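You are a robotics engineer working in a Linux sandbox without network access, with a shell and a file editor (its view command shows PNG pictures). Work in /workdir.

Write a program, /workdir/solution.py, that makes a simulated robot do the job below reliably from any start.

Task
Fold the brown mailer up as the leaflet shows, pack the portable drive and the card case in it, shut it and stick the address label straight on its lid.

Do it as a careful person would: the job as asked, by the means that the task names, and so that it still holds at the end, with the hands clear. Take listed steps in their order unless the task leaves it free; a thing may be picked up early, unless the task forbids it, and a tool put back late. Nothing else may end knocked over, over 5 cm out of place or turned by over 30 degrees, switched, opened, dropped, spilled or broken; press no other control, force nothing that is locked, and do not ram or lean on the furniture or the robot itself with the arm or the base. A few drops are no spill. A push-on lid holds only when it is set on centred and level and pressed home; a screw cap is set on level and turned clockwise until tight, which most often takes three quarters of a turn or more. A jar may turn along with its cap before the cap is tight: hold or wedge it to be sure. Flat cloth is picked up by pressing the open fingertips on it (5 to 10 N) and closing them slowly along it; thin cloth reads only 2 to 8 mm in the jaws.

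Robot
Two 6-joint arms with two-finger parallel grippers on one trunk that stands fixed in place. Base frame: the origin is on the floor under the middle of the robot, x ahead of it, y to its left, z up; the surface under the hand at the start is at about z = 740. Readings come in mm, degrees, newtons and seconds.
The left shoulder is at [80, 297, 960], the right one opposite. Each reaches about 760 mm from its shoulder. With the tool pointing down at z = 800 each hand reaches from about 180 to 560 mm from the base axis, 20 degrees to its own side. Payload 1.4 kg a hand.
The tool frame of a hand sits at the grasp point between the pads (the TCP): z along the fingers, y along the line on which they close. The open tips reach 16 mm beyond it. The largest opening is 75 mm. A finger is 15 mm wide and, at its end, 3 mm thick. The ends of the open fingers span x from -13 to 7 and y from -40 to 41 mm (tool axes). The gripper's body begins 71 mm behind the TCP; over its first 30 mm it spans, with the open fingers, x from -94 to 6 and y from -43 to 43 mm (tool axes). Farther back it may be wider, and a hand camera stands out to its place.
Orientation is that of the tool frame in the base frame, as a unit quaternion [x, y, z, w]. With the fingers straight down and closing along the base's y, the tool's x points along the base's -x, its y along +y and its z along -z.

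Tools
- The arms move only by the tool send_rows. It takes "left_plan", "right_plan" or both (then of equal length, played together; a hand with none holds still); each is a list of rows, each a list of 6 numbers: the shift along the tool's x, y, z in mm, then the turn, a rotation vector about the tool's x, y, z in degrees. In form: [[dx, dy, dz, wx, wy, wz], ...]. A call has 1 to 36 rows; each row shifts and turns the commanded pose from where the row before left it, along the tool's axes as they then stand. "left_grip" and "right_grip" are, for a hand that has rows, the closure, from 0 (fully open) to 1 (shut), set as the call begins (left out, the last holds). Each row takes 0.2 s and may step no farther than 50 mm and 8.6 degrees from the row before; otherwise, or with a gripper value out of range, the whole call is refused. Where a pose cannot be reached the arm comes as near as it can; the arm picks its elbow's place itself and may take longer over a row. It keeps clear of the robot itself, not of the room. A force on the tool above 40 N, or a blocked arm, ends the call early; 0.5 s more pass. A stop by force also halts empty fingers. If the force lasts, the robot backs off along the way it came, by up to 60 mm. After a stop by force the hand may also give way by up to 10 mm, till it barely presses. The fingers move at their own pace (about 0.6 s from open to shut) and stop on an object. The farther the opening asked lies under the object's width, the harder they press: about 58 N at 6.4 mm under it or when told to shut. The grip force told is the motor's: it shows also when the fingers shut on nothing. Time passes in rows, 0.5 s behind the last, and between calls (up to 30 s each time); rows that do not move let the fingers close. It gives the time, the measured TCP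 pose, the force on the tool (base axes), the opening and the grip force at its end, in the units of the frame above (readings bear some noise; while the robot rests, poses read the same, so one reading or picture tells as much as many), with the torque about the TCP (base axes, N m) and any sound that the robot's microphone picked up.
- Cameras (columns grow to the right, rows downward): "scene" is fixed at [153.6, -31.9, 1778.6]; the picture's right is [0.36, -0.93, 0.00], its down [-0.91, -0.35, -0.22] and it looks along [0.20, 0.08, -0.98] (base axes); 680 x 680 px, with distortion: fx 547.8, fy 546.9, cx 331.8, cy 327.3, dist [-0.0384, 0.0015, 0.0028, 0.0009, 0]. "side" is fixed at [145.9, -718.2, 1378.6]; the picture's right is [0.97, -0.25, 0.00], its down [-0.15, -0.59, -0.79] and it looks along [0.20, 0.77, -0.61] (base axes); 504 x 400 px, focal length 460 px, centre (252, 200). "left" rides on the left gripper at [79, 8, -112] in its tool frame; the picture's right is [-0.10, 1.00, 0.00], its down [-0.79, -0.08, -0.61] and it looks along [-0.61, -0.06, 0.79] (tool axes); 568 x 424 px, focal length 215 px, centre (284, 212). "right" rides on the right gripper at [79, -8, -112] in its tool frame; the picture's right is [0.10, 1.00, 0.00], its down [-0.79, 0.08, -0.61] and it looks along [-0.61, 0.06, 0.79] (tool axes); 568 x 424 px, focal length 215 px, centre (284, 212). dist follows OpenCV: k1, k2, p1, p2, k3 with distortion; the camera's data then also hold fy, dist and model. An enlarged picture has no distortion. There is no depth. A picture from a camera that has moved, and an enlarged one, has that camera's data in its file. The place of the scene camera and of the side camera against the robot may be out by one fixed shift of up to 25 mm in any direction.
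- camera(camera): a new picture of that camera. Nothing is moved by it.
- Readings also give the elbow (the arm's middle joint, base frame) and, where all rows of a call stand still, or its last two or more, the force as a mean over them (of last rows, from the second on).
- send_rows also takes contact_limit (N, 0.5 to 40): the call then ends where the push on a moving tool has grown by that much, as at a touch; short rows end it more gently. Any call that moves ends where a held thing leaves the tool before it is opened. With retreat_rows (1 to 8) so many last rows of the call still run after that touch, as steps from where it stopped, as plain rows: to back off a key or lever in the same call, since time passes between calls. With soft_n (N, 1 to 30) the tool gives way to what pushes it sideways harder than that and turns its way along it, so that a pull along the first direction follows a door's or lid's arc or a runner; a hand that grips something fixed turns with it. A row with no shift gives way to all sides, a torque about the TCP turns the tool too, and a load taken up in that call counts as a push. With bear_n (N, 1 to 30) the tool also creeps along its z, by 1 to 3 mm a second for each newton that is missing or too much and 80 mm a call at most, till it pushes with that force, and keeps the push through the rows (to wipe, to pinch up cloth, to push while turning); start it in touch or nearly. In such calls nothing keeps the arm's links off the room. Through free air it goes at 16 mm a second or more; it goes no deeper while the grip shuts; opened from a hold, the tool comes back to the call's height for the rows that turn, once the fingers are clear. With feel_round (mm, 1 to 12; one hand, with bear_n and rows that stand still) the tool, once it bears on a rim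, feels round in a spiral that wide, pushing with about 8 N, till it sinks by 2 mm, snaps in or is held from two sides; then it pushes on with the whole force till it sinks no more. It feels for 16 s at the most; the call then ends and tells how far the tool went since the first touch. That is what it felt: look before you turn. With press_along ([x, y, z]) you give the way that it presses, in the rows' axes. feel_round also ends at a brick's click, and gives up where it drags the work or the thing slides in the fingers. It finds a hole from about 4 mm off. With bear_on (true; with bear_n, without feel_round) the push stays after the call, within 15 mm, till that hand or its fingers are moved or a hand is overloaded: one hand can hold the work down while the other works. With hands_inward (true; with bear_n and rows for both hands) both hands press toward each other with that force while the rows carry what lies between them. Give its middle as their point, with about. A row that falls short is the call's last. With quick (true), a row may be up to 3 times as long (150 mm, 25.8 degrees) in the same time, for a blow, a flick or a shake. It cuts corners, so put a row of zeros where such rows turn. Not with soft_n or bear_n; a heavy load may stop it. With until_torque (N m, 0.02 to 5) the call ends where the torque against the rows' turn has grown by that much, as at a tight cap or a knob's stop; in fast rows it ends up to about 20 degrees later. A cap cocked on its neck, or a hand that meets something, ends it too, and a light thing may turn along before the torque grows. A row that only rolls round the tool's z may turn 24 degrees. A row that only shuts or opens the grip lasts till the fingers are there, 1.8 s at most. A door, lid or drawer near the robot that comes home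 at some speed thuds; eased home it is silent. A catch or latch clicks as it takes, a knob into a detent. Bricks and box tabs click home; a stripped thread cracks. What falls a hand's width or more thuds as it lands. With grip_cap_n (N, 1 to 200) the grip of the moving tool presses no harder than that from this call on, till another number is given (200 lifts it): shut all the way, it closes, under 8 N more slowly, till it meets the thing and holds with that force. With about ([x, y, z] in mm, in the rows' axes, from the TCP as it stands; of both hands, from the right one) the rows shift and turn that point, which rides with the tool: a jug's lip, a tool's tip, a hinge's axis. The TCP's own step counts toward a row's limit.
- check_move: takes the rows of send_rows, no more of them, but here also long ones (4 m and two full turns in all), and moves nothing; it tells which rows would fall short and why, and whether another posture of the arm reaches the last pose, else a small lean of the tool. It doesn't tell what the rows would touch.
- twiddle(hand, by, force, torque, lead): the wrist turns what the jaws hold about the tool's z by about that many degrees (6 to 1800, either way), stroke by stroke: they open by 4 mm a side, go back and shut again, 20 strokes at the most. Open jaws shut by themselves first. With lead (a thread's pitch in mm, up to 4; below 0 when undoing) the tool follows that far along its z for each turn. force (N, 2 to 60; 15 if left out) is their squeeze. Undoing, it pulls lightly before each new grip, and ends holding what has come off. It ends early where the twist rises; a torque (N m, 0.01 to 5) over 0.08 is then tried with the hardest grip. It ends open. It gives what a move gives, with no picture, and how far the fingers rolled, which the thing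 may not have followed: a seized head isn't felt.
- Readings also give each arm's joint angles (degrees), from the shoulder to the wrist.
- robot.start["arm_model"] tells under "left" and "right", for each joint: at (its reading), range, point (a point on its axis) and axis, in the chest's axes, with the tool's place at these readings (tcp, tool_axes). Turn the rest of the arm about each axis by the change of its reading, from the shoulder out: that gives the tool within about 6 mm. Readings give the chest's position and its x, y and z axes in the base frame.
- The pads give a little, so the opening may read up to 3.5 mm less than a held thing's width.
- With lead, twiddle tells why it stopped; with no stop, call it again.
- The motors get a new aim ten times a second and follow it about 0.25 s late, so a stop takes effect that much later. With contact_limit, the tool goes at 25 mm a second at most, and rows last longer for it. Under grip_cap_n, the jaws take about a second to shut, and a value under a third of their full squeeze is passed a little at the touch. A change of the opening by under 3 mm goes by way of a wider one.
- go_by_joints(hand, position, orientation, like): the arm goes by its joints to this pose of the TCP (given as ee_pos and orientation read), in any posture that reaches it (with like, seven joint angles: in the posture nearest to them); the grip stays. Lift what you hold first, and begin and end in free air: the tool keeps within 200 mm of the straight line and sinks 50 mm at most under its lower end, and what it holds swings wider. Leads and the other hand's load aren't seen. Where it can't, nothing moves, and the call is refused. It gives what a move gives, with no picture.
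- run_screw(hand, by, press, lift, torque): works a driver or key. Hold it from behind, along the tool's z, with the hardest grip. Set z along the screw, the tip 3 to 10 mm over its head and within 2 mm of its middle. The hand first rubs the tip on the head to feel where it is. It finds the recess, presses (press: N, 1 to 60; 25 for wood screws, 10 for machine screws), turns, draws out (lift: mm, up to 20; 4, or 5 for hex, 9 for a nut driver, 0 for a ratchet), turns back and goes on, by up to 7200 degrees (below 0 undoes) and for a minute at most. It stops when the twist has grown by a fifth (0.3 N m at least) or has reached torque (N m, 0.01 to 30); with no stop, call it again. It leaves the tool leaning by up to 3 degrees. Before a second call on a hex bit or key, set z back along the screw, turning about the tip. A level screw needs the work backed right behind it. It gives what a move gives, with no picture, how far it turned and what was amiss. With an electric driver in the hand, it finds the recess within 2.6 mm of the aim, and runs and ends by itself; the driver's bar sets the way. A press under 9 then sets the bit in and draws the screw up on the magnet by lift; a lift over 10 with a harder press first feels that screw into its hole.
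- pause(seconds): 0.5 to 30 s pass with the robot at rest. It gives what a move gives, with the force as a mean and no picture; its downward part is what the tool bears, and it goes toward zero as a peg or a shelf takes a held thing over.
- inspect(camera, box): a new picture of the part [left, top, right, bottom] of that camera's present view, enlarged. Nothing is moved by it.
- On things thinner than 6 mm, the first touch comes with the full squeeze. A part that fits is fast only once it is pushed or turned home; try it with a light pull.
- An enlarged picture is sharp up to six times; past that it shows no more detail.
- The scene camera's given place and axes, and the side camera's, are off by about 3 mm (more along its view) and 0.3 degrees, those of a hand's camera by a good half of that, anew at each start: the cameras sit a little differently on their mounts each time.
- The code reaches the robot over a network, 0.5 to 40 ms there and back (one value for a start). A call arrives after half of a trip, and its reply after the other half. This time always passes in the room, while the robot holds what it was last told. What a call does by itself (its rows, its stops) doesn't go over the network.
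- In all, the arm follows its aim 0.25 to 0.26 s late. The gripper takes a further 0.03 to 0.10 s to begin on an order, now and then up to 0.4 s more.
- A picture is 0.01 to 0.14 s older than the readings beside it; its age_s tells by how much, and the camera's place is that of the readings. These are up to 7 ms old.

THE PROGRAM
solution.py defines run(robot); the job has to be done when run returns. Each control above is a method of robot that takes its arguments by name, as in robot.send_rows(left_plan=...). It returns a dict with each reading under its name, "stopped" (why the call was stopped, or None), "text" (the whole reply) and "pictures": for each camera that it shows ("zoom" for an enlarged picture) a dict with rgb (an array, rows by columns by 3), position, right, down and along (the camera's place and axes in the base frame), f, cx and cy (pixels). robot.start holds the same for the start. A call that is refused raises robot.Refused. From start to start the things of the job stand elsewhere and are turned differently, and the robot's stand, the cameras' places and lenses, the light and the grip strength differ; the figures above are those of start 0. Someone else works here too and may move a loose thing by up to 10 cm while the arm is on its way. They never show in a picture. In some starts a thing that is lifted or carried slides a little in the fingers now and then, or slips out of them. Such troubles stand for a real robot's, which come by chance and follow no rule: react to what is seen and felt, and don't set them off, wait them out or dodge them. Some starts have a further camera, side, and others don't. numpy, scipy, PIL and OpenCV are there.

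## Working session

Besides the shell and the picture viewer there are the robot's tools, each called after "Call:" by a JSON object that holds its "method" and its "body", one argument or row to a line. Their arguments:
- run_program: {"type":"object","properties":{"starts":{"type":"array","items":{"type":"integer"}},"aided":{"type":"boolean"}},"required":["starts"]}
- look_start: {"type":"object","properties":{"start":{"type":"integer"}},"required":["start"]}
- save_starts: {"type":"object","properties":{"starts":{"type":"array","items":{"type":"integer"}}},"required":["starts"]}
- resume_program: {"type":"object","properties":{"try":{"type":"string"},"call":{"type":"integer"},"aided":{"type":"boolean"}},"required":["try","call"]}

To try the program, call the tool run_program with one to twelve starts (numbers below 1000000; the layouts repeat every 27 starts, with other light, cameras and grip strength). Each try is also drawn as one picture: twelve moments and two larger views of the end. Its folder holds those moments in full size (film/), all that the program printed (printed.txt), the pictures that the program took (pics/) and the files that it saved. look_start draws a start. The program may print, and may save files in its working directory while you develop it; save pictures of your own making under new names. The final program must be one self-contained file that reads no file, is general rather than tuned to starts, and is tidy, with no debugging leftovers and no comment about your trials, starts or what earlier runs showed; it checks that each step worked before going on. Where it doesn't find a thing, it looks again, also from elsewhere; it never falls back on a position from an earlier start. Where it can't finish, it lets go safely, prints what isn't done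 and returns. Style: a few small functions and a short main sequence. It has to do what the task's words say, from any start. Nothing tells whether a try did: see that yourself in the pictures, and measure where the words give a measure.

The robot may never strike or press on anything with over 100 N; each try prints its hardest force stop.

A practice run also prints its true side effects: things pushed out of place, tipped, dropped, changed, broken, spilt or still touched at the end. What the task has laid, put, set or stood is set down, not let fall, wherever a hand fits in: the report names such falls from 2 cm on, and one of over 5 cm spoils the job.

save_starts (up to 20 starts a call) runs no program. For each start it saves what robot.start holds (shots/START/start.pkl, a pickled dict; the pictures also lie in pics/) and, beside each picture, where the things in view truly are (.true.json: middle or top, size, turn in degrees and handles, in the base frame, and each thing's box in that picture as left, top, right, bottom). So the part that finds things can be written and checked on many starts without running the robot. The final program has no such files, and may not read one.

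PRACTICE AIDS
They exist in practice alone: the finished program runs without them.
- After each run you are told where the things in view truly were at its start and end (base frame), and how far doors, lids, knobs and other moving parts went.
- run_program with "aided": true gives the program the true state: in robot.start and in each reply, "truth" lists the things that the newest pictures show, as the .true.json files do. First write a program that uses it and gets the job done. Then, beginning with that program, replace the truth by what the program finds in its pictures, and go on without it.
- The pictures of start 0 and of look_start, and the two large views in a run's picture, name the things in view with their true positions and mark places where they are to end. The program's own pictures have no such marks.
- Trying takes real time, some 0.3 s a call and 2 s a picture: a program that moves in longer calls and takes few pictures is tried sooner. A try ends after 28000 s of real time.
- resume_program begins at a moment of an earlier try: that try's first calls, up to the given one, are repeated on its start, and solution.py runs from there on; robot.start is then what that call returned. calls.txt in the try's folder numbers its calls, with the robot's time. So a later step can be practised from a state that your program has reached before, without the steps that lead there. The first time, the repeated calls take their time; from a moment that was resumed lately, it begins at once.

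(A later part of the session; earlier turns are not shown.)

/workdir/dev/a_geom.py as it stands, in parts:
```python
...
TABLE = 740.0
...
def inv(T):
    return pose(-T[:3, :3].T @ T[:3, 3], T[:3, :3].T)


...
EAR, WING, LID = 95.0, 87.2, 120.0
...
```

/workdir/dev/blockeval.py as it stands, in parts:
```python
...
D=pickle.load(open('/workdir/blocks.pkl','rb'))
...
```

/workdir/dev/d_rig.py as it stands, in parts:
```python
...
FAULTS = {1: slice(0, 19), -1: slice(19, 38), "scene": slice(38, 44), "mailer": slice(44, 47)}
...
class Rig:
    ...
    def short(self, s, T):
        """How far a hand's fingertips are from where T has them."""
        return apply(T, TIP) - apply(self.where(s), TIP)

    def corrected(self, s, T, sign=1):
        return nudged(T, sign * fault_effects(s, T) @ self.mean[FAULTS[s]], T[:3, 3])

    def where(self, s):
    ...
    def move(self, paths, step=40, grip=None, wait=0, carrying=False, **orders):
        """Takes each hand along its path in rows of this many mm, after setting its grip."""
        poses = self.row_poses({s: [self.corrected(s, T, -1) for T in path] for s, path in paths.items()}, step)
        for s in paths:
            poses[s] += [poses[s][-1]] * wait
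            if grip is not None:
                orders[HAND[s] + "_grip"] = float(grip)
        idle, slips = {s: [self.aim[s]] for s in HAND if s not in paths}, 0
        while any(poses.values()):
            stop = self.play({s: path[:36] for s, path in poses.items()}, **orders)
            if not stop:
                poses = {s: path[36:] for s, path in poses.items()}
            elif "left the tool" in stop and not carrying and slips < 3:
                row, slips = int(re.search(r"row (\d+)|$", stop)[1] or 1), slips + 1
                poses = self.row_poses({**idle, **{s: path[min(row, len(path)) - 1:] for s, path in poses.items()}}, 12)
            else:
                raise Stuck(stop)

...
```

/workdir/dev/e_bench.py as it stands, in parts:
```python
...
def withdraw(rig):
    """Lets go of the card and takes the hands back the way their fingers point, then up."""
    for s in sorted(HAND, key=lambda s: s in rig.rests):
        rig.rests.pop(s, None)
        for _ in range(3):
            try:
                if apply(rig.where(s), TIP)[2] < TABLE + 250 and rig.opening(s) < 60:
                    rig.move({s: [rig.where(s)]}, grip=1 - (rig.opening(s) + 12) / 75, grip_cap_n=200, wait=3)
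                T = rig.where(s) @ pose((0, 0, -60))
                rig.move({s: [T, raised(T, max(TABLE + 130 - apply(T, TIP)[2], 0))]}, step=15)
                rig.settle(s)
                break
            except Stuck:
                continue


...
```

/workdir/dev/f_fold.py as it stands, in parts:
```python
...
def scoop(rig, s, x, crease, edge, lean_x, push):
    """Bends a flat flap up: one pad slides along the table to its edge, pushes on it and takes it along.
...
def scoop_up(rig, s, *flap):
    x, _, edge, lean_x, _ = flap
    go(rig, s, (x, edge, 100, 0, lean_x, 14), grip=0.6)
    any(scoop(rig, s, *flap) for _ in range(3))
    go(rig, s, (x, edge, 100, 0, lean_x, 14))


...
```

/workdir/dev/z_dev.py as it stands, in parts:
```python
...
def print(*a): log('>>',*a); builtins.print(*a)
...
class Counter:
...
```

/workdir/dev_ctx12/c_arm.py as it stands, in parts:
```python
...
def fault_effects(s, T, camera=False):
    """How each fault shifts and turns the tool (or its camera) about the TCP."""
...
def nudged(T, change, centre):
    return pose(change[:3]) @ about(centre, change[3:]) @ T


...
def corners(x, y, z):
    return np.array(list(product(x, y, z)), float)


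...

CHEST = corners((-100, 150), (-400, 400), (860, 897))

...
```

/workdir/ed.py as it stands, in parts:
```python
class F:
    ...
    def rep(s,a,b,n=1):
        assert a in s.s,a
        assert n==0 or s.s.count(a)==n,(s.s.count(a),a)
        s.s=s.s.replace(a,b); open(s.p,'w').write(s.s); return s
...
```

```bash
cd /workdir; cat dev/f_fold.py
```

```text
# ---------------------------------------------------------------- folding the walls

def fold(rig, name, least, action, *outcomes):
    """Repeats an action on a crease till it is seen to rest at this angle at least. The outcomes are the likely angles."""
    for _ in range(TRIES):
        if rig.angles[name] >= least:
            return
        attempt(rig, action)
        see(rig, *outcomes, {name: rig.angles[name]}, moved=8, crease=name)
    need(rig.angles[name] >= least - 6, f"a crease of the mailer, {name}, springs back", Beaten)


def scoop(rig, s, x, crease, edge, lean_x, push):
    """Bends a flat flap up: one pad slides along the table to its edge, pushes on it and takes it along.
    Tells whether the pad kept its hold."""
    length = edge - crease

    def pad(angle, out=0.0, up=0.0):
        place = (x, crease + length * cosd(angle) + out, length * sind(angle) + up)
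        return rig.at(s, *place, 0, lean_x, 14) @ pose((0, -15 * s, 0))

    def holds(T):
        return np.linalg.norm(rig.short(s, T)[:2]) < 13

    rig.move({s: [pad(0, 6, 20)]})
    level = (rig.touch(s, pad(0, 6, 2)) - pad(0, 6))[2, 3]; say(rig, s, 'touched', pad(0, 0, level))
    counter = {-s: [rig.bearing(-s, PRESS, (0, -push / 2))]}
    rig.move({s: [rig.pushing(s, pad(0, 0, level), (0, -push, -6))], **counter}, step=8); say(rig, s, 'at edge', pad(0, 0, level))
    for angle, step in ((0, 1.5), (2, 1.5), (4, 1.5), (7, 2), (12, 3), (20, 3.5), (30, 3.5), (40, 3.5), (50, 3.5)):
        T = pad(angle, 0, level)
        rig.move({s: [rig.pushing(s, T, (0, -push, 2 * (angle > 5) - angle / 12))]}, step=step); say(rig, s, str(angle), T)
        if not holds(T):
            break
    rig.move({s: [pad(max(angle, 20)), pad(40, 20), pad(40, 30, 20)], -s: [rig.bearing(-s, PRESS)]}, step=15)
    return angle > 30


def scoop_up(rig, s, *flap):
    x, _, edge, lean_x, _ = flap
    go(rig, s, (x, edge, 100, 0, lean_x, 14), grip=0.6)
    any(scoop(rig, s, *flap) for _ in range(3))
    go(rig, s, (x, edge, 100, 0, lean_x, 14))


def lift_wing(rig):
    """Bends the lid's left wing up, which is the handle for raising the front and the back wall."""
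    bring(rig, "flat")
    hold_down(rig, -1, 180, 20, -40, -28, 20)
    scoop_up(rig, 1, 195, WING, 141, -25, 10)
    let_up(rig, -1)


def tipped_panels(tipped, back, wing):
    """The panels' poses while the blank is tipped up round the front wall's crease."""
    poses = folded({"back": back, ("wing", 1): wing})
    return {name: about(vec(-DEPTH, 0, HALF), -Y * tipped) @ T for name, T in poses.items()}


def on_wing(rig, tipped, back, wing, swivel):
    """The pose that holds the left wing at these angles; the pads swivel on it, so that the arm can follow."""
    T = rig.mailer @ tipped_panels(tipped, back, wing)["wing", 1] @ beside_card(1, (197, 117, HALF), swivel)
    return within_reach(1, T, T[:3, 1], 3)


def beside_card(s, point, swivel):
    """A tool pose in a flat panel's frame: the pads parallel to the card, the fingers coming in from side s."""
    return pose(point, turn(Z * swivel * s) @ turn(-X * 90 * s) @ DOWN)


def wing_stage(back, most=38):
    """How the wing is held while the back wall stands at this angle."""
    backs = (0, 15, 30, 45, 60, 75, 90, 105, 120, 135, 150, 160)
    wing = np.interp(back, backs, (38, 34, 32, 28, 22, 12, 0, -10, -15, -22, -30, -30))
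    return 0, back, min(wing, most), np.interp(back, backs, (22, 15, 8, -2, -15, -27, -37, -38, -38, -38, -40, -34))


def carry_wing(rig, stages):
    rig.move({1: [on_wing(rig, *stage) for stage in stages]}, step=20)


def swing_wing(rig, stages, forces):
    """Bends a wall's crease by the wing. The hand pushes harder where it lags, and gives way along the lid."""
    extra = out = 0.0
    for stage, force in zip(stages, forces):
        along, _, across = tipped_panels(*stage[:3])["lid"][:3, :3].T
        T = on_wing(rig, *stage)
        rig.move({1: [rig.pushing(1, pose(rig.mailer[:3, :3] @ along * out) @ T, (force + extra) * across)]}, step=14); say(rig, 1, '%.0f %.0f push %.1f out %.1f' % (*stage[:2], force + extra, out), T)
        extra = np.clip(extra + 0.12 * rig.short(1, T) @ rig.mailer[:3, :3] @ across, -force, 2.5)
        out += 0.3 * (rig.felt(1) @ along - 1.5)


def pinch_wing(rig):
    """Comes at the wing's edge with open jaws and shuts them. Returns the back wall's angle."""
    back, wing = rig.angles["back"] + rig.angles["lid"] / 2, rig.angles["wing", 1]
    if back < 20:
        T = raised(on_wing(rig, *wing_stage(0)) @ pose((0, -7, 0)), 3)
        slope = max(wing - 20, 0)
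        beside = pose(rig.mailer[:3, :3] @ vec(0, cosd(slope), sind(slope)) * 50) @ T
    else:
        along, T = (on_wing(rig, 0, back, angle, wing_stage(back)[3]) for angle in (wing, wing + 15))
        T = pose(along[:3, 3], T[:3, :3])
        beside = within_reach(1, pose(-45 * along[:3, 2]) @ T, T[:3, 1], 3)
    rig.move({1: [raised(beside, 60 * (back < 20)), beside]}, grip=0.6 if back < 20 else 0.45)
    rig.move({1: [T]}, step=10); tr(rig, 1, 'at wing')
    rig.grip(1, 1, force=15); say(rig, 1, 'pinched')
    return back


def leave_wing(rig):
    rig.move({1: [rig.aimed(1) @ pose((0, -7, 0))]}, step=2, grip=0.6)
    rig.move({1: [rig.aimed(1) @ pose((0, 0, -60))]}, step=20)


def tip_front(rig):
    """Starts the front wall's crease: the wall is pinned, and the rest of the blank is tipped up by the wing."""
    fold(rig, ("wing", 1), 14, lift_wing, {("wing", 1): 30}, {("wing", 1): 15})
    bring(rig, "flat")
    hold_down(rig, -1, -83, 20, -90, -8, 15)
    pinch_wing(rig)
    swing_wing(rig, ((10, 0, 36, 20), (22, 0, 34, 14), (35, 0, 32, 7), (48, 0, 31, -1), (60, 0, 30, -9)), [1] * 5); tr(rig, -1, 'tipped')
    dwell(rig, 6)
    carry_wing(rig, ((45, 0, 32, 4), (28, 0, 35, 16)))
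    let_up(rig, -1, 80)
    carry_wing(rig, ((14, 0, 36, 16), (0, 3, 38, 16)))
    leave_wing(rig)


def lift_back(rig):
    """Starts the back wall's crease, with the floor pinned."""
    if rig.angles["back"] < 20:
        fold(rig, ("wing", 1), 14, lift_wing, {("wing", 1): 30}, {("wing", 1): 15})
    hold_down(rig, -1, -20, 45, -90, -16, 20)
    backs = np.linspace(pinch_wing(rig), 98, 7)[[1, 2, 3, 4, 5, 6, 6]]
    swing_wing(rig, [wing_stage(back) for back in backs], backs / 30); tr(rig, -1, 'up')
    dwell(rig, 10)
    carry_wing(rig, [wing_stage(back, 14) for back in (85, 65, 54)])
    leave_wing(rig)
    let_up(rig, -1)


def set_back(rig):
    """Takes the back wall over as far as it goes and holds it there."""
    bring(rig, "walls")
    hold_down(rig, -1, 0, 208, -90, 0, 21, grip=0)
    backs = np.linspace(pinch_wing(rig), 148, 8)[[1, 2, 3, 4, 5, 6, 7, 7]]
    swing_wing(rig, [wing_stage(back, 18) for back in backs], (backs - rig.angles["back"]) / 22); tr(rig, -1, 'over')
    dwell(rig, 30)
    carry_wing(rig, [wing_stage(back) for back in (135, 120, 105, 92)])
    leave_wing(rig)
    let_up(rig, -1)


def set_front(rig):
    """Pushes the front wall over as far as it goes and holds it there."""
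    def finger(angle, force):
        lean = np.clip(angle - 100, -25, -12)
        face = max(lean + 98, angle)
        outward = vec(-sind(angle), 0, -cosd(angle))
        tip = vec(-DEPTH - 62 * cosd(angle), y, 62 * sind(angle) + HALF) + 13 * vec(cosd(face), 0, -sind(face))
        return rig.pushing(1, rig.at(1, *(tip + 3.5 * outward), -90, lean, 33), -force * outward - 2 * Z * (force > 4))

    y, pin = (35, (28, 50, -110, 5, 33)) if rig.angles["back"] < 65 else (-20, (27, 86, -100, -12, 38))
    bring(rig, "walls")
    hold_down(rig, -1, *pin)
    go(rig, 1, (-110, 120, 130, -80, -15, 25), (-140, y, 90, -90, -20, 33), (-135, y, 13, -90, -25, 33), grip=1)
    way = ((25, 0), (45, 4), (60, 5), (75, 5), (90, 5), (110, 6), (130, 7), (148, 10))
    rig.move({1: [finger(*stage) for stage in way],
              -1: [rig.bearing(-1, PRESS, (-0.6 * force * sind(angle), 0)) for angle, force in way]}, step=8); tr(rig, -1, 'over')
    dwell(rig, 30)
    rig.move({1: [finger(*stage) for stage in ((130, 4), (110, 2), (85, 0))], -1: [rig.bearing(-1, PRESS)]}, step=12)
    go(rig, 1, (-90, y, 55, -90, -20, 33), (-90, y + 60, 130, -90, -15, 25))
    let_up(rig, -1)


def raise_walls(rig):
    fold(rig, "front", 17, tip_front, {"front": 27, ("wing", 1): 35, "back": 0})
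    fold(rig, "back", 38, lift_back, {"back": 50, "lid": 2, ("wing", 1): 15})
    for least in (82, 78):
        fold(rig, "front", least, set_front, {"front": 86, ("front ear", 1): -5, ("front ear", -1): -5})
        fold(rig, "back", least - 2, set_back, {"back": 84, "lid": 2, ("wing", 1): 3})


def pin_floor(rig, s):
    hold_down(rig, s, -5, 48, 0, -30, 5)


def turn_ear(rig, s, name, most=135):
    """Pushes an ear in beyond square and holds it there. The fingertip keeps low, or the wall would lean in and dig the ear
    into the side flap; in the end it sinks, which keeps the wall up."""
    way = 1 if name == "back ear" else -1

    def finger(angle, height=13):
        T = folded({**rig.angles, (name, s): angle})[name, s]
        late = np.clip((angle - 90) / 45, 0, 1)
        lean = vec(48, -42, 33) + late * vec(7, -5, -11) if way > 0 else vec(-90, -12, 46) + late * vec(0, 6, 0)
        tip = apply(T, (way * (DEPTH + height), s * (EAR + 46), -3)) * (1, s, 1)
        return rig.pushing(s, rig.at(s, *tip, *lean), T[:3, 2] * (1, s, 1) * 1.5 * (angle > 10))

    bring(rig, "walls" if s > 0 else "right side")
    pin_floor(rig, -s)
    outward = pose(rig.mailer[:3, 1] * 45 * s)
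    start = min(rig.angles[name, s] - 22, 50)
    T = finger(start, 15)
    rig.move({s: [raised(outward @ T, 105), raised(outward @ T, 25), T]}, grip=1)
    stages = np.linspace(start, most, 8)[1:]
    rig.move({s: [finger(angle, np.interp(angle, (0, 55, 70, most), (15, 21, 21, 13))) for angle in stages]}, step=8); tr(rig, -s, 'over')
    dwell(rig, 25)
    rig.move({s: [finger(110), finger(85), finger(60), raised(outward @ finger(60), 100)]}, step=15)
    let_up(rig, -s)


def turn_ears(rig, sides=(1, -1)):
    for s, wall in product(sides, ("back", "front")):
        ear = wall + " ear"
        fold(rig, (ear, s), 77, lambda rig: turn_ear(rig, s, ear), {(ear, s): 82, wall: rig.angles[wall]})


SWEEP = ((208, 22, -15, 50), (200, 45, -18, 50), (184, 72, -25, 45), (153, 98, -35, 38), (116, 111, -44, 30))
ROLL = ((88, 58, 28, 7), (90, 50, 20, 6), (92, 41, 10, 4), (95, 32, 0, 2))


def curl_side(rig, s):
    bring(rig, "walls" if s > 0 else "right side")
    pin_floor(rig, -s)
    scoop_up(rig, s, 0, 165, 228.3, -20, 13)
    let_up(rig, -s)


def sweep_side(rig, s):
    """The shut fingers slide under the curled end of a side flap and swing it upright."""
    go(rig, s, (10, 245, 70, 0, -15, 50), (10, 245, 25, 0, -15, 50), grip=1, grip_cap_n=200)
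    level = apply(rig.touch(s, rig.at(s, 10, 245, 4, 0, -15, 50)), TIP)[2] - TABLE
    go(rig, s, (10, 245, level + 3, 0, -15, 50), (10, 213, level + 3, 0, -15, 50), step=8)
    for i, (y, z, back, out) in enumerate(SWEEP):
        go(rig, s, (10 + 5 * i, y, z, 0, back, out), step=12)


def roll_side(rig, s):
    """One finger rolls the flap over and down into the box while the other backs the outer wall.
    It presses near the creases, so that both of them bend."""
    def jaws(y, z, lean, force):
        return rig.pushing(s, rig.at(s, 30, y, z, 0, -46, lean), -force * Z)

    rig.move({s: [jaws(104, 96, 30, 0), jaws(84, 79, 30, 1), jaws(87, 68, 30, 4)]}, step=7, grip=1 - 54 / 75)
    rig.grip(s, 1 - 28 / 75); tr(rig, s, 'narrowed')
    let_up(rig, -s)
    go(rig, -s, READY)
    for stage in ROLL:
        rig.move({s: [jaws(*stage)]}, step=4); say(rig, s, str(stage))
        need(rig.load(s) < 20, "an inner wall jams on the ears")


def latch_side(rig, s):
    """The bar between the jaws presses the double wall down; the jaws, loose and gently shut by turns,
    guide its tabs into the floor."""
    clicks = rig.clicks
    rig.rests[s] = rig.at(s, 30, 95, 20, 0, -48, -3), BAR
    rig.grip(s, 1 - 13 / 75)
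    for again in range(5):
        rig.move({s: [raised(rig.rests[s][0], 5)]}, step=4)
        if again:
            rig.grip(s, 1, force=7)
        for force in range(12, 45, 5):
            rig.move({s: [rig.bearing(s, force)]}, step=4)
            if rig.load(s) > 25 or rig.clicks > clicks:
                break
        dwell(rig, 3); tr(rig, -s, 'held %d' % force)
        rig.grip(s, 1 - 13 / 75)
        dwell(rig, 6)
        if rig.clicks > clicks:
            break
    rig.move({s: [rig.bearing(s, 0)]}, step=10)
    rig.grip(s, 0.6)
    let_up(rig, s)
    need(rig.clicks > clicks, "an inner wall's tabs do not click home")


def close_side(rig, s):
    turn_ears(rig, [s])
    fold(rig, ("inner", s), 10, lambda rig: curl_side(rig, s), {("inner", s): 18})
    pin_floor(rig, -s)
    sweep_side(rig, s); tr(rig, s, 'swept')
    roll_side(rig, s)
    latch_side(rig, s)


def close_sides(rig):
    for s in (-1, 1):
        closed = {("outer", s): 90, ("top", s): 81, ("inner", s): 99, ("front ear", s): 90, ("back ear", s): 90}
        sprung = {("outer", s): 42, ("top", s): 30, ("inner", s): 30}
        fold(rig, ("outer", s), 82, lambda rig: close_side(rig, s), closed, sprung)
```

```bash
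cd /workdir; cat dev/g_lid.py dev/h_main.py; cat build.py; cat mk.sh lg.sh
```

```text
# ---------------------------------------------------------------- packing

def inside_box(rig, thing):
    """Looks into the box. Tells whether the thing lies in its place there."""
    slot = rig.mailer @ pose((*SLOTS[thing], 0))
    for lean in (-15, -28):
        go(rig, 1, (-25, SLOTS[thing][1], 105, 0, lean, 0), grip=0)
        share, place = find_block(rig.view(1), thing, (*slot[:2, 3], heading_of(slot)), (30, 50, 24), 2.5); say(rig, thing, 'in box', share, place)
        if share > FOUND:
            return True
    return False


def put_in(rig, thing):
    goal = rig.mailer @ pose((*SLOTS[thing], 0))

    def way_in(end):
        shifts = ((-44, 230 - SLOTS[thing][1], 35), (-35, 175 - SLOTS[thing][1], 85), (-15, 0, 85), (-8, 0, 55), (0, 0, 22))
        return [pose(rig.mailer[:3, :3] @ shift) @ end for shift in shifts]

    go(rig, 1, (-40, 230, 130, 0, -28, 0))
    if not way_for([rig.places[thing]], PACKING_LEANS):
        set_aside(rig, thing)
    carry(rig, thing, (*goal[:2, 3], heading_of(goal)), PACKING_LEANS, way_in)


def pack(rig):
    bring(rig, "lid")
    for thing in SLOTS:
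        for _ in range(TRIES):
            attempt(rig, put_in, thing)
            if inside_box(rig, thing):
                break
            see(rig)
            locate_loose(rig, thing)
        else:
            raise Stuck(f"the {thing} cannot be put in")
    see(rig)


# ---------------------------------------------------------------- the lid

LID_END = 244.6


def lid_slope(rig):
    return 180 - rig.angles["back"] - rig.angles["lid"]


def pin_load(rig, s):
    """Holds the box down by what is packed in it."""
    go(rig, s, (-50, 120, 130, -30, -25, 15), (-15, 32, 110, 0, -34, 14), (-15, 32, 45, 0, -34, 14), grip=1, grip_cap_n=200)
    rig.rests[s] = rig.touch(s, rig.at(s, -15, 32, 22, 0, -34, 14), lowest=-25), TIP
    rig.move({s: [rig.bearing(s, 16)]}, step=12)
    confirm(rig, -s)


def leave_load(rig, s):
    let_up(rig, s)
    go(rig, s, (-50, 120, 130, -30, -25, 15))


def bend_flap(rig):
    """Pinches the tuck flap by its corner and turns it over while the lid leans back."""
    def held(slope, flap, out=0.0):
        T = folded({**rig.angles, "lid": 180 - rig.angles["back"] - slope, "flap": flap})["flap"]
        return rig.mailer @ T @ beside_card(1, (LID_END + 38, 62, HALF), -48) @ pose((0, 0, -out))

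    bring(rig, "lid")
    pin_load(rig, -1)
    slope, flap = lid_slope(rig), rig.angles["flap"]
    rig.move({1: [rig.at(1, 40, 190, 235, -90, 0, 35), held(slope, flap, 50)]}, grip=0.5)
    rig.move({1: [held(slope, flap)]}, step=12)
    rig.grip(1, 1, force=45); say(rig, 1, 'pinched')
    rig.move({1: [held(*stage) for stage in ((102, max(25, flap)), (112, 55), (120, 85), (124, 116))]}, step=10); tr(rig, -1, 'bent')
    rig.move({1: [held(*stage) for stage in ((110, 85), (97, 64), (84, 56), (90, 56))]}, step=15)
    rig.grip(1, 0.6)
    rig.move({1: [held(90, 56, 70), rig.at(1, 20, 230, 230, -80, 0, 30)]}, step=20)
    go(rig, 1, READY)
    leave_load(rig, -1)


def crimp_wing(rig, s):
    """One finger pushes a wing round its crease, with a wide swing since the lid gives way;
    then the jaws squeeze the fold till it has set beyond square."""
    def jaws(ahead, beyond, opening=52.0, force=0.0):
        lid = rig.mailer @ folded(rig.angles)["lid"]
        tip = vec(182, (WING + beyond) * s, HALF + ahead - opening / 2)
        push = force * unit(vec(0, -ahead * s, max(beyond, 0) + 1e-3))
        T = within_reach(s, lid @ beside_card(s, tip, -28) @ pose(-TIP), Z, 12)
        return rig.pushing(s, T, (inv(rig.mailer) @ lid)[:3, :3] @ push * (1, s, 1))

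    bring(rig, "lid")
    pin_load(rig, -s)
    rig.move({s: [jaws(-18, 78), jaws(-20, 40)]}, grip=1 - 52 / 75, grip_cap_n=200)
    swing = ((22, 38, 1.5), (43, 30, 2.5), (48, 15, 3.5), (43, -4, 4))
    rig.move({s: [jaws(ahead, beyond, force=force) for ahead, beyond, force in swing]}, step=8)
    rig.move({s: [jaws(35, -17, 40, 4)]}, step=3, grip=1 - 40 / 75)
    for opening in (29, 18, 8):
        rig.move({s: [jaws(opening - 4, -24, opening)]}, step=3, grip=1 - opening / 75)
    dwell(rig, 20); tr(rig, s, 'squeezed')
    rig.move({s: [jaws(35, -15, 42), jaws(35, 15, 42), jaws(35, 15, 42) @ pose((0, 0, -60))]}, step=8, grip=1 - 42 / 75)
    go(rig, s, READY)
    leave_load(rig, -s)


def fold_lid(rig):
    fold(rig, "flap", 48, bend_flap, {"flap": 57, "lid": 0, "back": rig.angles["back"]})
    for s in HAND:
        fold(rig, ("wing", s), 88, lambda rig: crimp_wing(rig, s), {("wing", s): 97, "lid": 0, "back": rig.angles["back"]})


def back_stop(rig, s):
    """Plants the fingertips on the table behind the box."""
    go(rig, s, (85, 160, 70, 0, 0, 35), (88, 28, 25, 0, 4, 39), (75, 28, 20, 0, 7, 39), grip=1, step=25)
    rig.rests[s] = rig.touch(s, rig.at(s, 73, 28, 3, 0, 7, 39)), TIP
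    rig.move({s: [rig.bearing(s, 15)]}, step=12)
    confirm(rig, -s)


def on_lid(rig, slope, flap, below):
    """The left hand's aim at which one fingertip holds the tuck flap at this angle, so far below its crease,
    and the other one lies on the lid."""
    poses = folded({**rig.angles, "lid": 180 - rig.angles["back"] - slope, "flap": flap})
    tilt = min(slope - np.degrees(np.arcsin((below * sind(flap) + HALF) / 46)), 10)
    tip = apply(poses["flap"], (LID_END + below, -22, 0)) + 4.5 * Z
    T = about(tip, Y * tilt) @ hand(tip[0] + 23, tip[1], tip[2], -90, 0, 38 + 0.25 * slope)
    spring = (flap - rig.angles["flap"]) / 6 * np.clip((below - 16) / 14, 0, 1)
    return rig.pushing(1, rig.mailer @ T, spring * poses["flap"][:3, 2] + 1.5 * poses["lid"][:3, 2])


def dab(rig, places, force):
    """Presses straight down on the shut lid with the left hand's fingertips, at one place after another."""
    def finger(x, y):
        return rig.at(1, x, y, HEIGHT + 3, 0, -20, 28)

    rig.move({1: [raised(finger(*places[0]), 60), raised(finger(*places[0]), 25)]}, grip=1, grip_cap_n=200)
    level = (rig.touch(1, finger(*places[0]), start=15) - finger(*places[0]))[2, 3]
    for i, place in enumerate(places):
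        T = raised(finger(*place), level)
        way = [raised(rig.rests[1][0], 7), raised(T, 7)] if i else []
        rig.rests[1] = T, TIP
        rig.move({1: way + [rig.bearing(1, force)]}, step=6, wait=2)


def tuck_lid(rig):
    """Brings the lid down while a fingertip curls its flap in behind the front wall."""
    bring(rig, "lid")
    back_stop(rig, -1)
    rest = rig.angles["flap"]
    T = on_lid(rig, lid_slope(rig), rest, 30)
    go(rig, 1, (30, 200, 225, -90, 0, 50), grip=1 - 46 / 75)
    rig.move({1: [raised(T, 25), T]}, step=15)
    way = ((75, rest + 4, 30), (58, rest + 8, 30), (47, rest + 13, 30), (41, 88, 30), (36, 104, 30), (29, 106, 30),
           (22, 106, 30), (14, 100, 28), (8, 88, 16), (3, 86, 6), (-3, 86, -4))
    for stage in (stage for stage in way if stage[0] < lid_slope(rig)):
        rig.move({1: [on_lid(rig, *stage)]}, step=6); say(rig, 1, str(stage))
        need(rig.load(1) < 20 or stage[0] < 5, "the lid jams on the box")
    dwell(rig, 20); tr(rig, -1, 'shut')
    rig.move({1: [raised(rig.aimed(1), 60)]}, step=5)
    go(rig, 1, READY)
    let_up(rig, -1, 20)
    go(rig, -1, (88, 28, 25, 0, 4, 39), (85, 160, 70, 0, 0, 35))


def shut(rig):
    closed = {"lid": 88, "back": 90, "flap": 90, ("wing", 1): 92, ("wing", -1): 92}
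    fold(rig, "lid", 78, tuck_lid, closed, {"lid": 45, "back": 88, "flap": 60})
    dab(rig, [(-40, 0)], 9)
    dwell(rig, 10)
    let_up(rig, 1, 60)
    see(rig, closed)
    need(lid_slope(rig) < 6, "the lid does not stay down")


# ---------------------------------------------------------------- the label

LABEL_SPOT = pose((0, -20, HEIGHT + 3.5))


def push(rig, goal):
    """Pushes the shut box along by its front wall."""
    go(rig, 1, (-90, 0, 110, 0, -12, 0), (-88, 0, 46, 0, -22, 0), grip=0)
    rig.move({1: [rig.at(1, -74, 0, 46, 0, -24, 0), goal @ hand(-70, 0, 46, 0, -30, 0)]}, step=8); say(rig, 1, 'pushed')
    rig.move({1: [goal @ hand(-95, 0, 48, 0, -30, 0), goal @ hand(-90, 0, 120, 0, -15, 0)]}, step=15)
    rig.mean[FAULTS["mailer"]] = *goal[:2, 3], heading_of(goal)


def on_label(L, way, ahead=0.0, up=0.0):
    """The right hand, nearly level, on the near edge of a label that lies at L; or so far from there."""
    pitch, swivel = way
    return L @ pose((ahead - 29, 0, up), turn(Y * pitch) @ turn(Z * swivel) @ np.stack([Y, Z, X], 1)) @ pose(-TIP)


def label_pose(rig):
    return raised(on_table(*rig.places["label"]), THINGS["label"][0][3])


def label_shows(rig, place, spans, lift=0.0, cameras=(-1, "scene")):
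    """The best sighting of the label near a place, and how clear it is."""
    return max((find_block(rig.view(camera, vec(*place[:2], TABLE + 70), 150), "label", place, spans, lift)
                for camera in cameras), key=lambda found: found[0])


def take_label(rig):
    """Pinches the edge that stands out from the feeder and peels the label off. Returns the way it is held."""
    PEEL = ((-10, 6), (-25, 30), (-35, 75))
    L = label_pose(rig)
    way = roomiest(-1, [(pitch, swivel) for pitch in (28, 35, 42) for swivel in (20, 10, 0, 30, -10, -20)],
                   lambda way: [on_label(L, way, *step) for step in ((-40, 3), (0, 0), *PEEL)]
                   + [on_label(rig.mailer @ LABEL_SPOT, way, *step) for step in ((14, 55), (1, 5), (-46, 25))])
    rig.move({-1: [within_reach(-1, L @ hand(-70, 0, 80, 0, -15, 0))]}, grip=0)
    share, place = label_shows(rig, rig.places["label"], (110, 110, 24), cameras=[-1]); say(rig, 'label', -1, share, place)
    need(share > FOUND, "the label is not where it was seen")
    rig.places["label"] = place
    L = label_pose(rig)
    rig.move({-1: [on_label(L, way, -40, 60)]}, grip=0.6)
    rig.reach(-1, on_label(L, way, -40, 3))
    rig.reach(-1, on_label(L, way), step=8); tr(rig, -1, 'round label')
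    rig.grip(-1, 1, force=20)
    rig.move({-1: [on_label(L, way, *step) for step in PEEL]}, step=5); tr(rig, -1, 'peeled')
    return way


def lay_label(rig, way):
    """Lets the label's far edge down on the lid and rolls the rest after it. The other hand pins it
    while the jaws slide off, and then presses it on strip by strip."""
    L = rig.mailer @ LABEL_SPOT
    rig.move({-1: [on_label(L, way, 0, 100)]}, step=20, carrying=True)
    rig.reach(-1, on_label(L, way, 14, 55), step=20, carrying=True); tr(rig, 1, 'hover')
    offset = rig.aimed(-1) @ inv(on_label(L, way, 14, 55))
    rig.move({-1: [offset @ on_label(L, way, *step) for step in ((13, 42), (9, 32), (5, 21), (2, 11), (1, 5))]}, step=4); say(rig, -1, 'laid')
    dab(rig, [(25, -20)], 9); tr(rig, 1, 'pinned')
    rig.move({-1: [offset @ on_label(L, way, 3, 7)]}, step=4, grip=1 - 6 / 75, wait=3)
    rig.move({-1: [offset @ on_label(L, way, *step) for step in ((-7, 8), (-16, 9), (-26, 11), (-46, 25))]}, step=3); tr(rig, 1, 'out')
    rig.move({-1: [on_label(L, way, -50, 70), rig.at(-1, *READY)]})
    let_up(rig, 1, 20)
    dab(rig, [(x, -20) for x in (28, 39, 17, 6, -6, -17, -28, -39)], 9)
    let_up(rig, 1, 60)


def stick_label(rig):
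    bring(rig, "label", push, 25)
    lay_label(rig, take_label(rig))
    see(rig)
    spot = rig.mailer @ LABEL_SPOT
    share, place = label_shows(rig, (*spot[:2, 3], heading_of(spot)), (30, 30, 24), -9); say(rig, 'label', 'on lid', share, place - (*spot[:2, 3], heading_of(spot)))
    need(share > FOUND and abs(place[2] - heading_of(spot)) < 8, "the label does not lie straight on the lid")


# ---------------------------------------------------------------- the job

JOB = (("finding the things", survey), ("making room", clear_bench), ("raising the front and back walls", raise_walls),
       ("turning the ears in", turn_ears), ("closing the side walls", close_sides), ("packing", pack),
       ("folding the lid's flap and wings", fold_lid), ("shutting the lid", shut), ("sticking the label on", stick_label))


def run(robot):
    rig = Rig(robot)
    for i, (_, step) in enumerate(JOB):
        try:
            step(rig)
        except (Stuck, Beaten) as reason:
            withdraw(rig)
            print(f"Stopped, as {reason}. Not done:", ", ".join(what for what, _ in JOB[i:]))
            return
"""build.py [until=N] [trace=0] [from=RUN:START/CK] [exp=name]: development build; build.py final: the program alone"""
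import sys,glob,pickle,re
core=''.join(open(f).read() for f in sorted(glob.glob('/workdir/dev/[a-h]_*.py')))
if sys.argv[1:]==['final']: open('/workdir/solution.py','w').write(re.sub(r'; (tr|ck|say|peek)\(.*','',core))
else:
    o=dict(a.split('=') for a in sys.argv[1:]); res={}
    for item in filter(None,o.get('from','').split(',')):
        r,c=item.split('/'); r,st=(r.split(':')+[''])[:2]
        d=glob.glob('/workdir/runs/%03d_start%s'%(int(r),st or '*'))[0]; res[st]=f'{d}/ck_{c}.pkl'; k=pickle.load(open(res[st],'rb')); print('resume',d.split('/')[-1],'call',k['n'],'job',k['job'])
    open('/workdir/solution.py','w').write(core+f'\nRESUMES={res!r}\nUNTIL={o.get("until",99)}\nMAXFAIL={o.get("fails",3)}\nTRACE={o.get("trace",1)}\n'+open('/workdir/dev/z_dev.py').read()+(open(f'/workdir/dev/{o["exp"]}.py').read() if 'exp' in o else ''))
#!/bin/bash
cd /workdir; python3 dev/mock.py $(seq 0 13) > /tmp/m1.txt 2>&1 & cd /workdir; python3 dev/mock.py $(seq 14 26) > /tmp/m2.txt 2>&1; wait; cat /tmp/m1.txt /tmp/m2.txt | sed 's/ s, [0-9]* calls, [0-9]* pics//; s/stick_label\/take_label: feederr [3-7];\?//' | grep -v '^ *$' | cut -c1-${1:-420}
#!/bin/bash
# lg.sh RUN START [from] [to]
grep -v -E "survey/calibrate|  [0-9]+ short|touched short|at edge| push [0-9]|towed [0-9r]" runs/$1_start$2/log.txt | awk -v a=${3:-0} -v b=${4:-99999} '{n=$1+0; if($1=="TXT"||$1=="F")n=$2+0; if(n>0)c=n; if(c>=a&&c<=b)print}' | cut -c1-170
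```

```bash
cd /workdir; cat > /tmp/e1.py <<'EOF'
from ed import F
f=F('f_fold')
f.rep("rig.short(s, T)[:2]) < 13","rig.short(s, T)[:2]) < 20")
f.rep("scoop_up(rig, 1, 195, WING, 141, -25, 10)","scoop_up(rig, 1, 195, WING, 141, -25, 14)")
f.rep("""    any(scoop(rig, s, *flap) for _ in range(3))
""","""    for _ in range(3):
        if scoop(rig, s, *flap):
            break
""")
d=F('d_rig')
d.rep("""    def corrected(self, s, T, sign=1):
        return nudged(T, sign * fault_effects(s, T) @ self.mean[FAULTS[s]], T[:3, 3])
""","""    def corrected(self, s, T):
        \"\"\"Where a hand truly is when it reads T.\"\"\"
        return nudged(T, fault_effects(s, T) @ self.mean[FAULTS[s]], T[:3, 3])

    def aim_for(self, s, T):
        aim = T
        for _ in range(3):
            aim = aim @ inv(self.corrected(s, aim)) @ T
        return aim
""")
d.rep("[self.corrected(s, T, -1) for T in path]","[self.aim_for(s, T) for T in path]")
c=F('c_arm')
c.rep("CHEST = corners((-100, 150), (-400, 400), (860, 897))","CHEST = corners((-100, 150), (-400, 400), (TABLE, 897))")
EOF
python3 /tmp/e1.py; grep -n "corrected(" dev/*.py | grep -v "^dev/d_rig"; cat ed.py; cat dev/calfit.py; cat dev/blockeval.py; cat dev/mock.py
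```

```text
class F:
    def __init__(s,n): s.p='/workdir/dev/'+n+'.py'; s.s=open(s.p).read()
    def rep(s,a,b,n=1):
        assert a in s.s,a
        assert n==0 or s.s.count(a)==n,(s.s.count(a),a)
        s.s=s.s.replace(a,b); open(s.p,'w').write(s.s); return s
    def span(s,a,b,new):
        i=s.s.index(a); j=s.s.index(b,i+1) if b else len(s.s); s.s=s.s[:i]+new+s.s[j:]; open(s.p,'w').write(s.s); return s
__name__='x'; exec(open('/workdir/dev/refit.py').read())
from scipy.optimize import least_squares
D={**pickle.load(open('/workdir/cala.pkl','rb')),**pickle.load(open('/workdir/calb.pkl','rb'))}
MO={s:pose((79,8*s,-112),Rotation.from_matrix(np.array([[-.1*s,1,0],[-.79,-.08*s,-.61],[-.61,-.06*s,.79]]).T).as_matrix()) for s in (1,-1)}
def prep(o):
    s=o['cam']
    if 'E' not in o:
        R=o['read']@inv(MO[s]); R[:3,3]=o['pivot']; o['R']=R; o['q']=joints_for(s,R[None])[0]; o['E']=fault_effects(s,R,True); o['F0']=frames_of(s,o['q'])[-1]
        fr=frames_of(s,o['q']); w=apply(R,(-54,0,-126)); o['g']=np.array([0]+[np.cross(F[:3,3]-w,Z)@F[:3,a]/100 for F,a in zip(fr[1:],AXES[1:])])
        o['W']=np.linalg.inv(np.linalg.cholesky(o['C']+np.diag([.8,.8,.8,.35,.35,.25])**2))
def lin(o,x): return nudged(o['read'],o['E']@x[:19],o['pivot'])
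def exact(o,x):
    s=o['cam']; q=o['q']+x[:6]+o['g']*np.r_[0,x[6:11]]; F=frames_of(s,q)[-1]
    F=pose(x[11:14])@about(vec(60,300*s,960),vec(*x[14:16],0))@F
    T=F@inv(o['F0'])@o['read']; T[:3,3]+=(F@inv(o['F0'])@o['R'])[:3,:3]@x[16:19]
    return T
def res(o,T,B):
    M=inv(B)@T; Dm=o['seen']@inv(M); return np.r_[apply(Dm,o['piv'])-o['piv'],turn_of(Dm)]
if __name__=='x' and len(sys.argv)>1:
  wide=np.r_[2,2,2,5,4,4,.5,.5,1.5,1,1,12,6,6,1,1,2,2,2]
  for st,L in D.items():
    for s in (1,-1):
        O=[o for o in L if o['cam']==s]; [prep(o) for o in O]; line='%2s %s'%(st,HAND[s][0])
        for name,f,sig in (('lin',lin,FAULT_SIGMA),('exact',exact,wide)):
            r=least_squares(lambda x:np.r_[np.concatenate([o['W']@res(o,f(o,x),on_table(*o['true'])) for o in O]),x/sig],np.zeros(19),loss='soft_l1',f_scale=2,max_nfev=12)
            E=np.array([res(o,f(o,r.x),on_table(*o['true'])) for o in O]); line+=' %s cost %.0f rms %.1f'%(name,r.cost,np.sqrt((E[:,:3]**2).sum(1).mean()))
        print(line,len(O),' '.join('%5.1f'%v for v in r.x))
__name__='x'; exec(open('/workdir/dev/refit.py').read())
cv2.setNumThreads(1)
D=pickle.load(open('/workdir/blocks.pkl','rb'))
def vw(d):
    v=View(loadpic(d['file'])); v.T=d['T']
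    if d['cam']!='scene':
        M=pose((79,8,-112),Rotation.from_matrix(np.array([[-.1,1,0],[-.79,-.08,-.61],[-.61,-.06,.79]]).T).as_matrix()); v.hide([apply(v.T@inv(M),p) for p in hand_parts(1,75)[:6]],5)
    return v
"""mock.py starts...: kinematic dry run of solution.py: catches python errors, joint limits and near misses"""
import sys,pickle,numpy as np,os,copy
from scipy.spatial import cKDTree
src=open('/workdir/solution.py').read(); G={}; os.makedirs('/tmp/mock',exist_ok=True); os.chdir('/tmp/mock'); exec(compile(src,'solution.py','exec'),G); globals().update({k:v for k,v in G.items() if not k.startswith('__') and k!='print'})
exec(open('/workdir/dev/util.py').read())
d=open('/workdir/dev/design.py').read(); exec(d[d.index('from scipy.spatial import ConvexHull'):d.index('def clearance')]); NH={}
VERB=os.environ.get('V','')
def cloud(s,T,w):
    P=apply(T,hand_cloud(s,int(round(w/15))*15)[::4]); NH[s]=len(P)
    return np.vstack([P,link_cloud(s,T)[::3]])
def boxdist(P,T,lo,hi): Q=apply(inv(T),P); return np.linalg.norm(np.maximum(np.maximum(Q-hi,lo-Q),0),axis=1).min()
class Mock:
    class Refused(Exception): pass
    def __init__(m,START):
        m.start=pickle.load(open(f'/workdir/shots/{START}/start.pkl','rb')); m.B,seen=shot_truth(START); m.start['truth']=list(seen.values())
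        m.places={k:vec(*seen[n]['centre'][:2],seen[n]['yaw']+o) for k,n,o in (('drive','portable drive',0),('card case','card case',0),('label','address label',90))}
        m.places['leaflet']=vec(*find_leaflet(View(m.start['pictures']['scene']))[1]); m.places['mailer']=vec(*m.B[:2,3],heading_of(m.B))
        m.r=dict(m.start); m.r['text']=''; m.r.pop('pictures',None); m.t=0; m.near={}
        m.T={s:pose(m.r[h+'_ee_pos'],Rotation.from_quat(m.r[h+'_orientation']).as_matrix()) for s,h in HAND.items()}; m.n=0
    def out(m):
        for s,h in HAND.items(): m.r[h+'_ee_pos']=m.T[s][:3,3].tolist(); m.r[h+'_orientation']=Rotation.from_matrix(m.T[s][:3,:3]).as_quat().tolist()
        return dict(m.r)
    def send_rows(m,**k):
        n=max(len(v) for a,v in k.items() if a.endswith('plan')); assert n<=36; m.t+=n*.2+.5; m.n+=1; worst={}
        names=[f.name for f in traceback.extract_stack() if f.filename=='solution.py']
        for i in range(n):
            for s,h in HAND.items():
                if h+'_grip' in k: m.r[h+'_grip_width']=75*(1-k[h+'_grip'])
                if k.get('grip_cap_n')==30 and h=='left': m.r[h+'_grip_width']=THINGS[m.thing][0][1]
                if h+'_plan' in k:
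                    r=np.array(k[h+'_plan'][i]); m.check(r,names)
                    m.T[s]=m.T[s]@pose(r[:3],turn(r[3:]))
            if i%2 and i<n-1: continue
            C={s:cloud(s,m.T[s],m.r[HAND[s]+'_grip_width']) for s in HAND}
            d={'hands':cKDTree(C[1]).query(C[-1],distance_upper_bound=30)[0].min()}
            for s in HAND:
                if HAND[s]+'_plan' not in k: continue
                c=HAND[s][0]; P=C[s][:NH[s]]; d['slab'+c]=np.linalg.norm(np.maximum(np.c_[P[:,0]-150,abs(P[:,1])-400,P[:,2]-897],0),axis=1).min(); d['room'+c]=joint_room(s,[m.T[s]])[0]*4+4
                far=np.linalg.norm(P-m.T[s][:3,3],axis=1)>60; d['table'+c]=P[far,2].min()-740
                if 'take_label' not in names or i==0: d['feeder'+c]=boxdist(C[s],on_table(*m.places['label']),vec(-45+24*('take_label' in names),-60,0),vec(97,60,77))
                d['leaflet'+c]=boxdist(C[s],on_table(*m.places['leaflet'])@pose(R=turn(Y*14)),vec(0,-209,0),vec(5,209,315))
                if not {'carry','calibrate'}&set(names) and 'label' in m.rig.places:
                    for t in SLOTS:
                        if t in m.rig.places and np.linalg.norm(m.rig.places[t][:2]-m.rig.mailer[:2,3])>80 and t not in m.packed: z=vec(*THINGS[t][0][:2],0)/2; d[t+c]=boxdist(C[s],on_table(*m.rig.places[t]),-z,z+(0,0,18))+4
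                if 'P' in VERB and not {'carry_wing','drag','push','leave_wing','roll_side','latch_side','sweep_side'}&set(names):
                    Q=apply(inv(m.rig.mailer),np.vstack([P[np.linalg.norm(P-m.T[s][:3,3],axis=1)>35],C[s][NH[s]:]])); kk,v=min(((a,v.min()) for a,v in panel_dist(Q,m.rig.angles).items()),key=lambda kv:kv[1]); d[nm(kk)+c]=v+4
            for a,v in d.items(): worst[a]=min(worst.get(a,1e9),v)
        where='/'.join([n for n in names if n not in ('call','play','move','go','run','attempt','fold','<lambda>','reach','grip')][-2:])
        for a,v in worst.items():
            if v<(12 if VERB else 7): m.near[where,a]=min(m.near.get((where,a),99),v)
        return m.out()
    def check(m,r,names):
        if np.linalg.norm(r[:3])>50 or np.linalg.norm(r[3:])>8.6: m.near['/'.join(names[-5:-2]),'ROW']=np.linalg.norm(r[3:])
    def camera(m,camera): m.n+=1; return {'pictures':{camera:m.start['pictures'].get(camera,m.start['pictures']['scene'])},'text':''}
    def inspect(m,camera,box): m.n+=1; return {'pictures':{'zoom':m.start['pictures']['scene']},'text':''}
    def pause(m,seconds): m.t+=seconds; return dict(m.out(),text='click')
def fake_look(rig,cameras,*guesses,**k):
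    m.rig=rig; m.n+=len(cameras); m.pics+=len(cameras); rig.angles.update((guesses or [{}])[0]); rig.views=[]; return True
def fake_block(view,thing,place,spans,lift=0):
    m.thing=thing; m.pics+=1
    if lift==2.5: m.packed.add(thing)
    return 1.,(m.places[thing] if spans[0]>200 else vec(*place))
def init(rig,robot,_i=G['Rig'].__init__): _i(rig,robot); m.rig=rig
def wrapdrag(f):
    def drag(rig,goal):
        a=rig.mean[44:47].copy(); b=vec(*goal[:2,3],heading_of(goal)); m.drags.append(b.round().astype(int).tolist()); poses=folded(rig.angles); P=on_panels(poses,*RIM[:2])
        for t in np.linspace(0.1,1,10):
            H=halfway(rig.mailer,goal); h=vec(*H[:2,3],heading_of(H)); Q=apply(on_table(*(a+(h-a)*2*t if t<.5 else h+(b-h)*(2*t-1))),P)
            for nme,v in (('feeder',boxdist(Q,on_table(*m.places['label']),vec(-21,-60,0),vec(97,60,77))),('leaflet',boxdist(Q,on_table(*m.places['leaflet'])@pose(R=turn(Y*14)),vec(0,-209,0),vec(5,209,315))),*[(t_,boxdist(Q,on_table(*rig.places[t_]),-vec(*THINGS[t_][0][:2],0)/2,vec(*THINGS[t_][0][:2],36)/2)) for t_ in SLOTS if t_ not in m.packed]):
                if v<7: kk='blank%d@%.1f'%(len(m.drags),t),nme; m.near[kk]=min(m.near.get(kk,99),v)
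        return f(rig,goal)
    return drag
G['Rig'].__init__=init; G['Rig'].touch=lambda rig,s,T,*a,**k:(rig.move({s:[T]}),T)[1]; G['Rig'].look=fake_look; G['Rig'].view=lambda *a,**k:None; G['MOCK']=True
G['find_block']=fake_block; G['find_blank']=lambda *a:(1,m.places['mailer']); G['find_leaflet']=lambda *a:(1,m.places['leaflet'])
G['bring'].__defaults__=(wrapdrag(G['drag']),)+G['bring'].__defaults__[1:]
for START in map(int,sys.argv[1:]):
    m=Mock(START); m.pics=0; m.packed=set(); m.drags=[]; G['JOBI']=0; G['print']=lambda *a:print('  !!',*a) if not a[0].startswith('done') else None
    parks=[]; _say=G['say']; G['say']=lambda rig,s,tag='',*more: parks.append('%s %d,%d c%d'%(s[0],*more[1][:2],more[0])) if tag=='goal' else None
    G['run'](m); print('start %d: %.0f s, %d calls, %d pics'%(START,m.t,m.n,m.pics),parks,m.drags)
    by={}
    for (w,a),v in m.near.items(): by.setdefault(w,[]).append('%s %.0f'%(a,v))
    if by: print('   ','; '.join('%s: %s'%(w,', '.join(v)) for w,v in by.items()))
```

```bash
cd /workdir; cat dev/blockset.py; cat dev/refit.py | head -40; nproc; cat > /tmp/t1.py <<'EOF'
exec(open('/workdir/dev/blockeval.py').read())
from collections import Counter
print(D[0].keys()); print(Counter((d['thing'],d['cam'],d.get('lift')) for d in D))
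print({k:v for k,v in D[5].items() if k!='T'})
EOF
python3 /tmp/t1.py
```

```text
"""collects the sightings of loose things from the logs into blocks.pkl"""
__name__='x'; exec(open('/workdir/dev/refit.py').read())
import ast
MOUNT={1:pose((79,8,-112),Rotation.from_matrix(np.array([[-.1,1,0],[-.79,-.08,-.61],[-.61,-.06,.79]]).T).as_matrix()),-1:pose((79,-8,-112),Rotation.from_matrix(np.array([[.1,1,0],[-.79,.08,-.61],[-.61,.06,.79]]).T).as_matrix())}
out=[]
for d in sorted(sum([glob.glob('/workdir/runs/%s_start*'%r) for r in sys.argv[1].split(',')],[])):
    pics=[f for f in sorted(glob.glob(d+'/pics/*.png'),key=lambda f:int(f.split('/')[-1].split('_')[0])) if not f.split('/')[-1].startswith('000')]
    rs=sorted(glob.glob(d+'/r0*.jpg')+glob.glob(d+'/r1*.jpg'))
    if len(pics)!=len(rs): print('skip',d,len(pics),len(rs)); continue
    byn={int(r.split('/')[-1][1:5]):p for r,p in zip(rs,pics)}
    cks=[pickle.load(open(f,'rb')) for f in glob.glob(d+'/ck_*.pkl')]; cks=sorted([c for c in cks if c['n']>0],key=lambda c:c['n'])
    for l in open(d+'/log.txt'):
        m=re.match(r'(\d+) (drive|card case) (1|scene|in box) ([\d.-]+) \[(.*?)\] true (\(.*\))',l)
        if not m: continue
        n=int(m[1]); c=[k for k in cks if k['n']<=n][-1]; cam='scene' if m[3]=='scene' else 1; p=loadpic(byn[n]); v=View(p)
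        if cam==1:
            R=v.T@inv(MOUNT[1]); T=nudged(v.T,fault_effects(1,R,True)@c['mean'][FAULTS[1]],R[:3,3]); tip=apply(R,TIP)[2]-TABLE
        else: T=nudged(v.T,c['mean'][FAULTS['scene']],v.T[:3,3]); R=None; tip=999
        t=ast.literal_eval(m[6]); mt=c['truth'].get('brown mailer'); err=c['mean'][44:46]-mt['centre'][:2]
        out.append(dict(run=d.split('/')[-1],n=n,thing=m[2],cam=m[3],share=float(m[4]),place=np.array(m[5].split(),float),true=np.r_[t[0][:2]+err,t[1]],z=t[0][2],file=byn[n],T=T,tip=tip))
pickle.dump(out,open('/workdir/blocks.pkl','wb')); print(len(out))
"""refit.py RUN[:START] [pattern]: repeats the saved looks with the present code"""
import glob,sys,time
for f in sorted(glob.glob('/workdir/dev/[a-h]_*.py'))+['/workdir/dev/util.py']: exec(open(f).read())
src=open('/workdir/dev/z_dev.py').read(); exec(src[src.index('def nm('):src.index('def caller')]); exec(src[src.index('def overlay'):src.index('def state')])
def load(f):
    d=pickle.load(open(f,'rb')); rig=Rig.__new__(Rig); rig.__dict__.update(pickle.loads(d['before'])); views=[]
    for w in d['views']:
        rgb=cv2.imdecode(w['rgb'],1); v=View(dict(rgb=rgb,right=X,down=Y,along=Z,position=Z,f=1,cx=0,cy=0)); v.__dict__.update({k:x for k,x in w.items() if k not in ('rgb','clear')})
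        v.clear=np.unpackbits(w['clear'])[:rgb.shape[0]*rgb.shape[1]].reshape(rgb.shape[:2]).astype(np.float32); views.append(v)
    it=iter(views); rig.view=lambda *a,**k:next(it); return d,rig,views
if __name__=='__main__':
    run,st=(sys.argv[1].split(':')+['*'])[:2]; pat=sys.argv[2].split(',') if len(sys.argv)>2 else ['*']; out=[]
    for f in sorted(sum([glob.glob('/workdir/runs/%03d_start%s/look%s.pkl'%(int(run),st,p)) for p in pat],[])):
        d,rig,views=load(f)
        if os.environ.get('SEE') and len(views)<3: continue
        t=time.time(); ok=rig.look([v.camera for v in views],*d['a'],**d['kw']); m=d['m']
        bad=['%s=%.0f(%.0f)'%(nm(k),a,rig.angles[k]) for k,a in d['ta'].items() if abs(a-rig.angles[k])>float(os.environ.get('TOL',2.5))]
        if bad or not ok or rig.share<.7 or not os.environ.get('Q'): print(f.split('/')[-2][9:],f[-8:-4],d['caller'][-14:],'q%.2f'%rig.share,'%.1fs'%(time.time()-t),' '.join(bad))
        if os.environ.get('PIC'): out+=[overlay(rig,v) for v in views]
    if out: tile([cv2.resize(i,None,fx=568/i.shape[1],fy=568/i.shape[1]) for i in out],3)
2
dict_keys(['run', 'n', 'thing', 'cam', 'share', 'place', 'true', 'z', 'file', 'T', 'tip'])
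Counter({('card case', '1', None): 312, ('drive', '1', None): 188, ('card case', 'scene', None): 90, ('card case', 'in box', None): 20, ('drive', 'in box', None): 6, ('drive', 'scene', None): 4})
{'run': '078_start0', 'n': 73, 'thing': 'card case', 'cam': '1', 'share': 0.56, 'place': array([338. , 292.7,  -1. ]), 'true': array([340.9, 291.6, 180. ]), 'z': 751.0, 'file': '/workdir/runs/078_start0/pics/086_left.png', 'tip': np.float64(60.15322339453394)}
```

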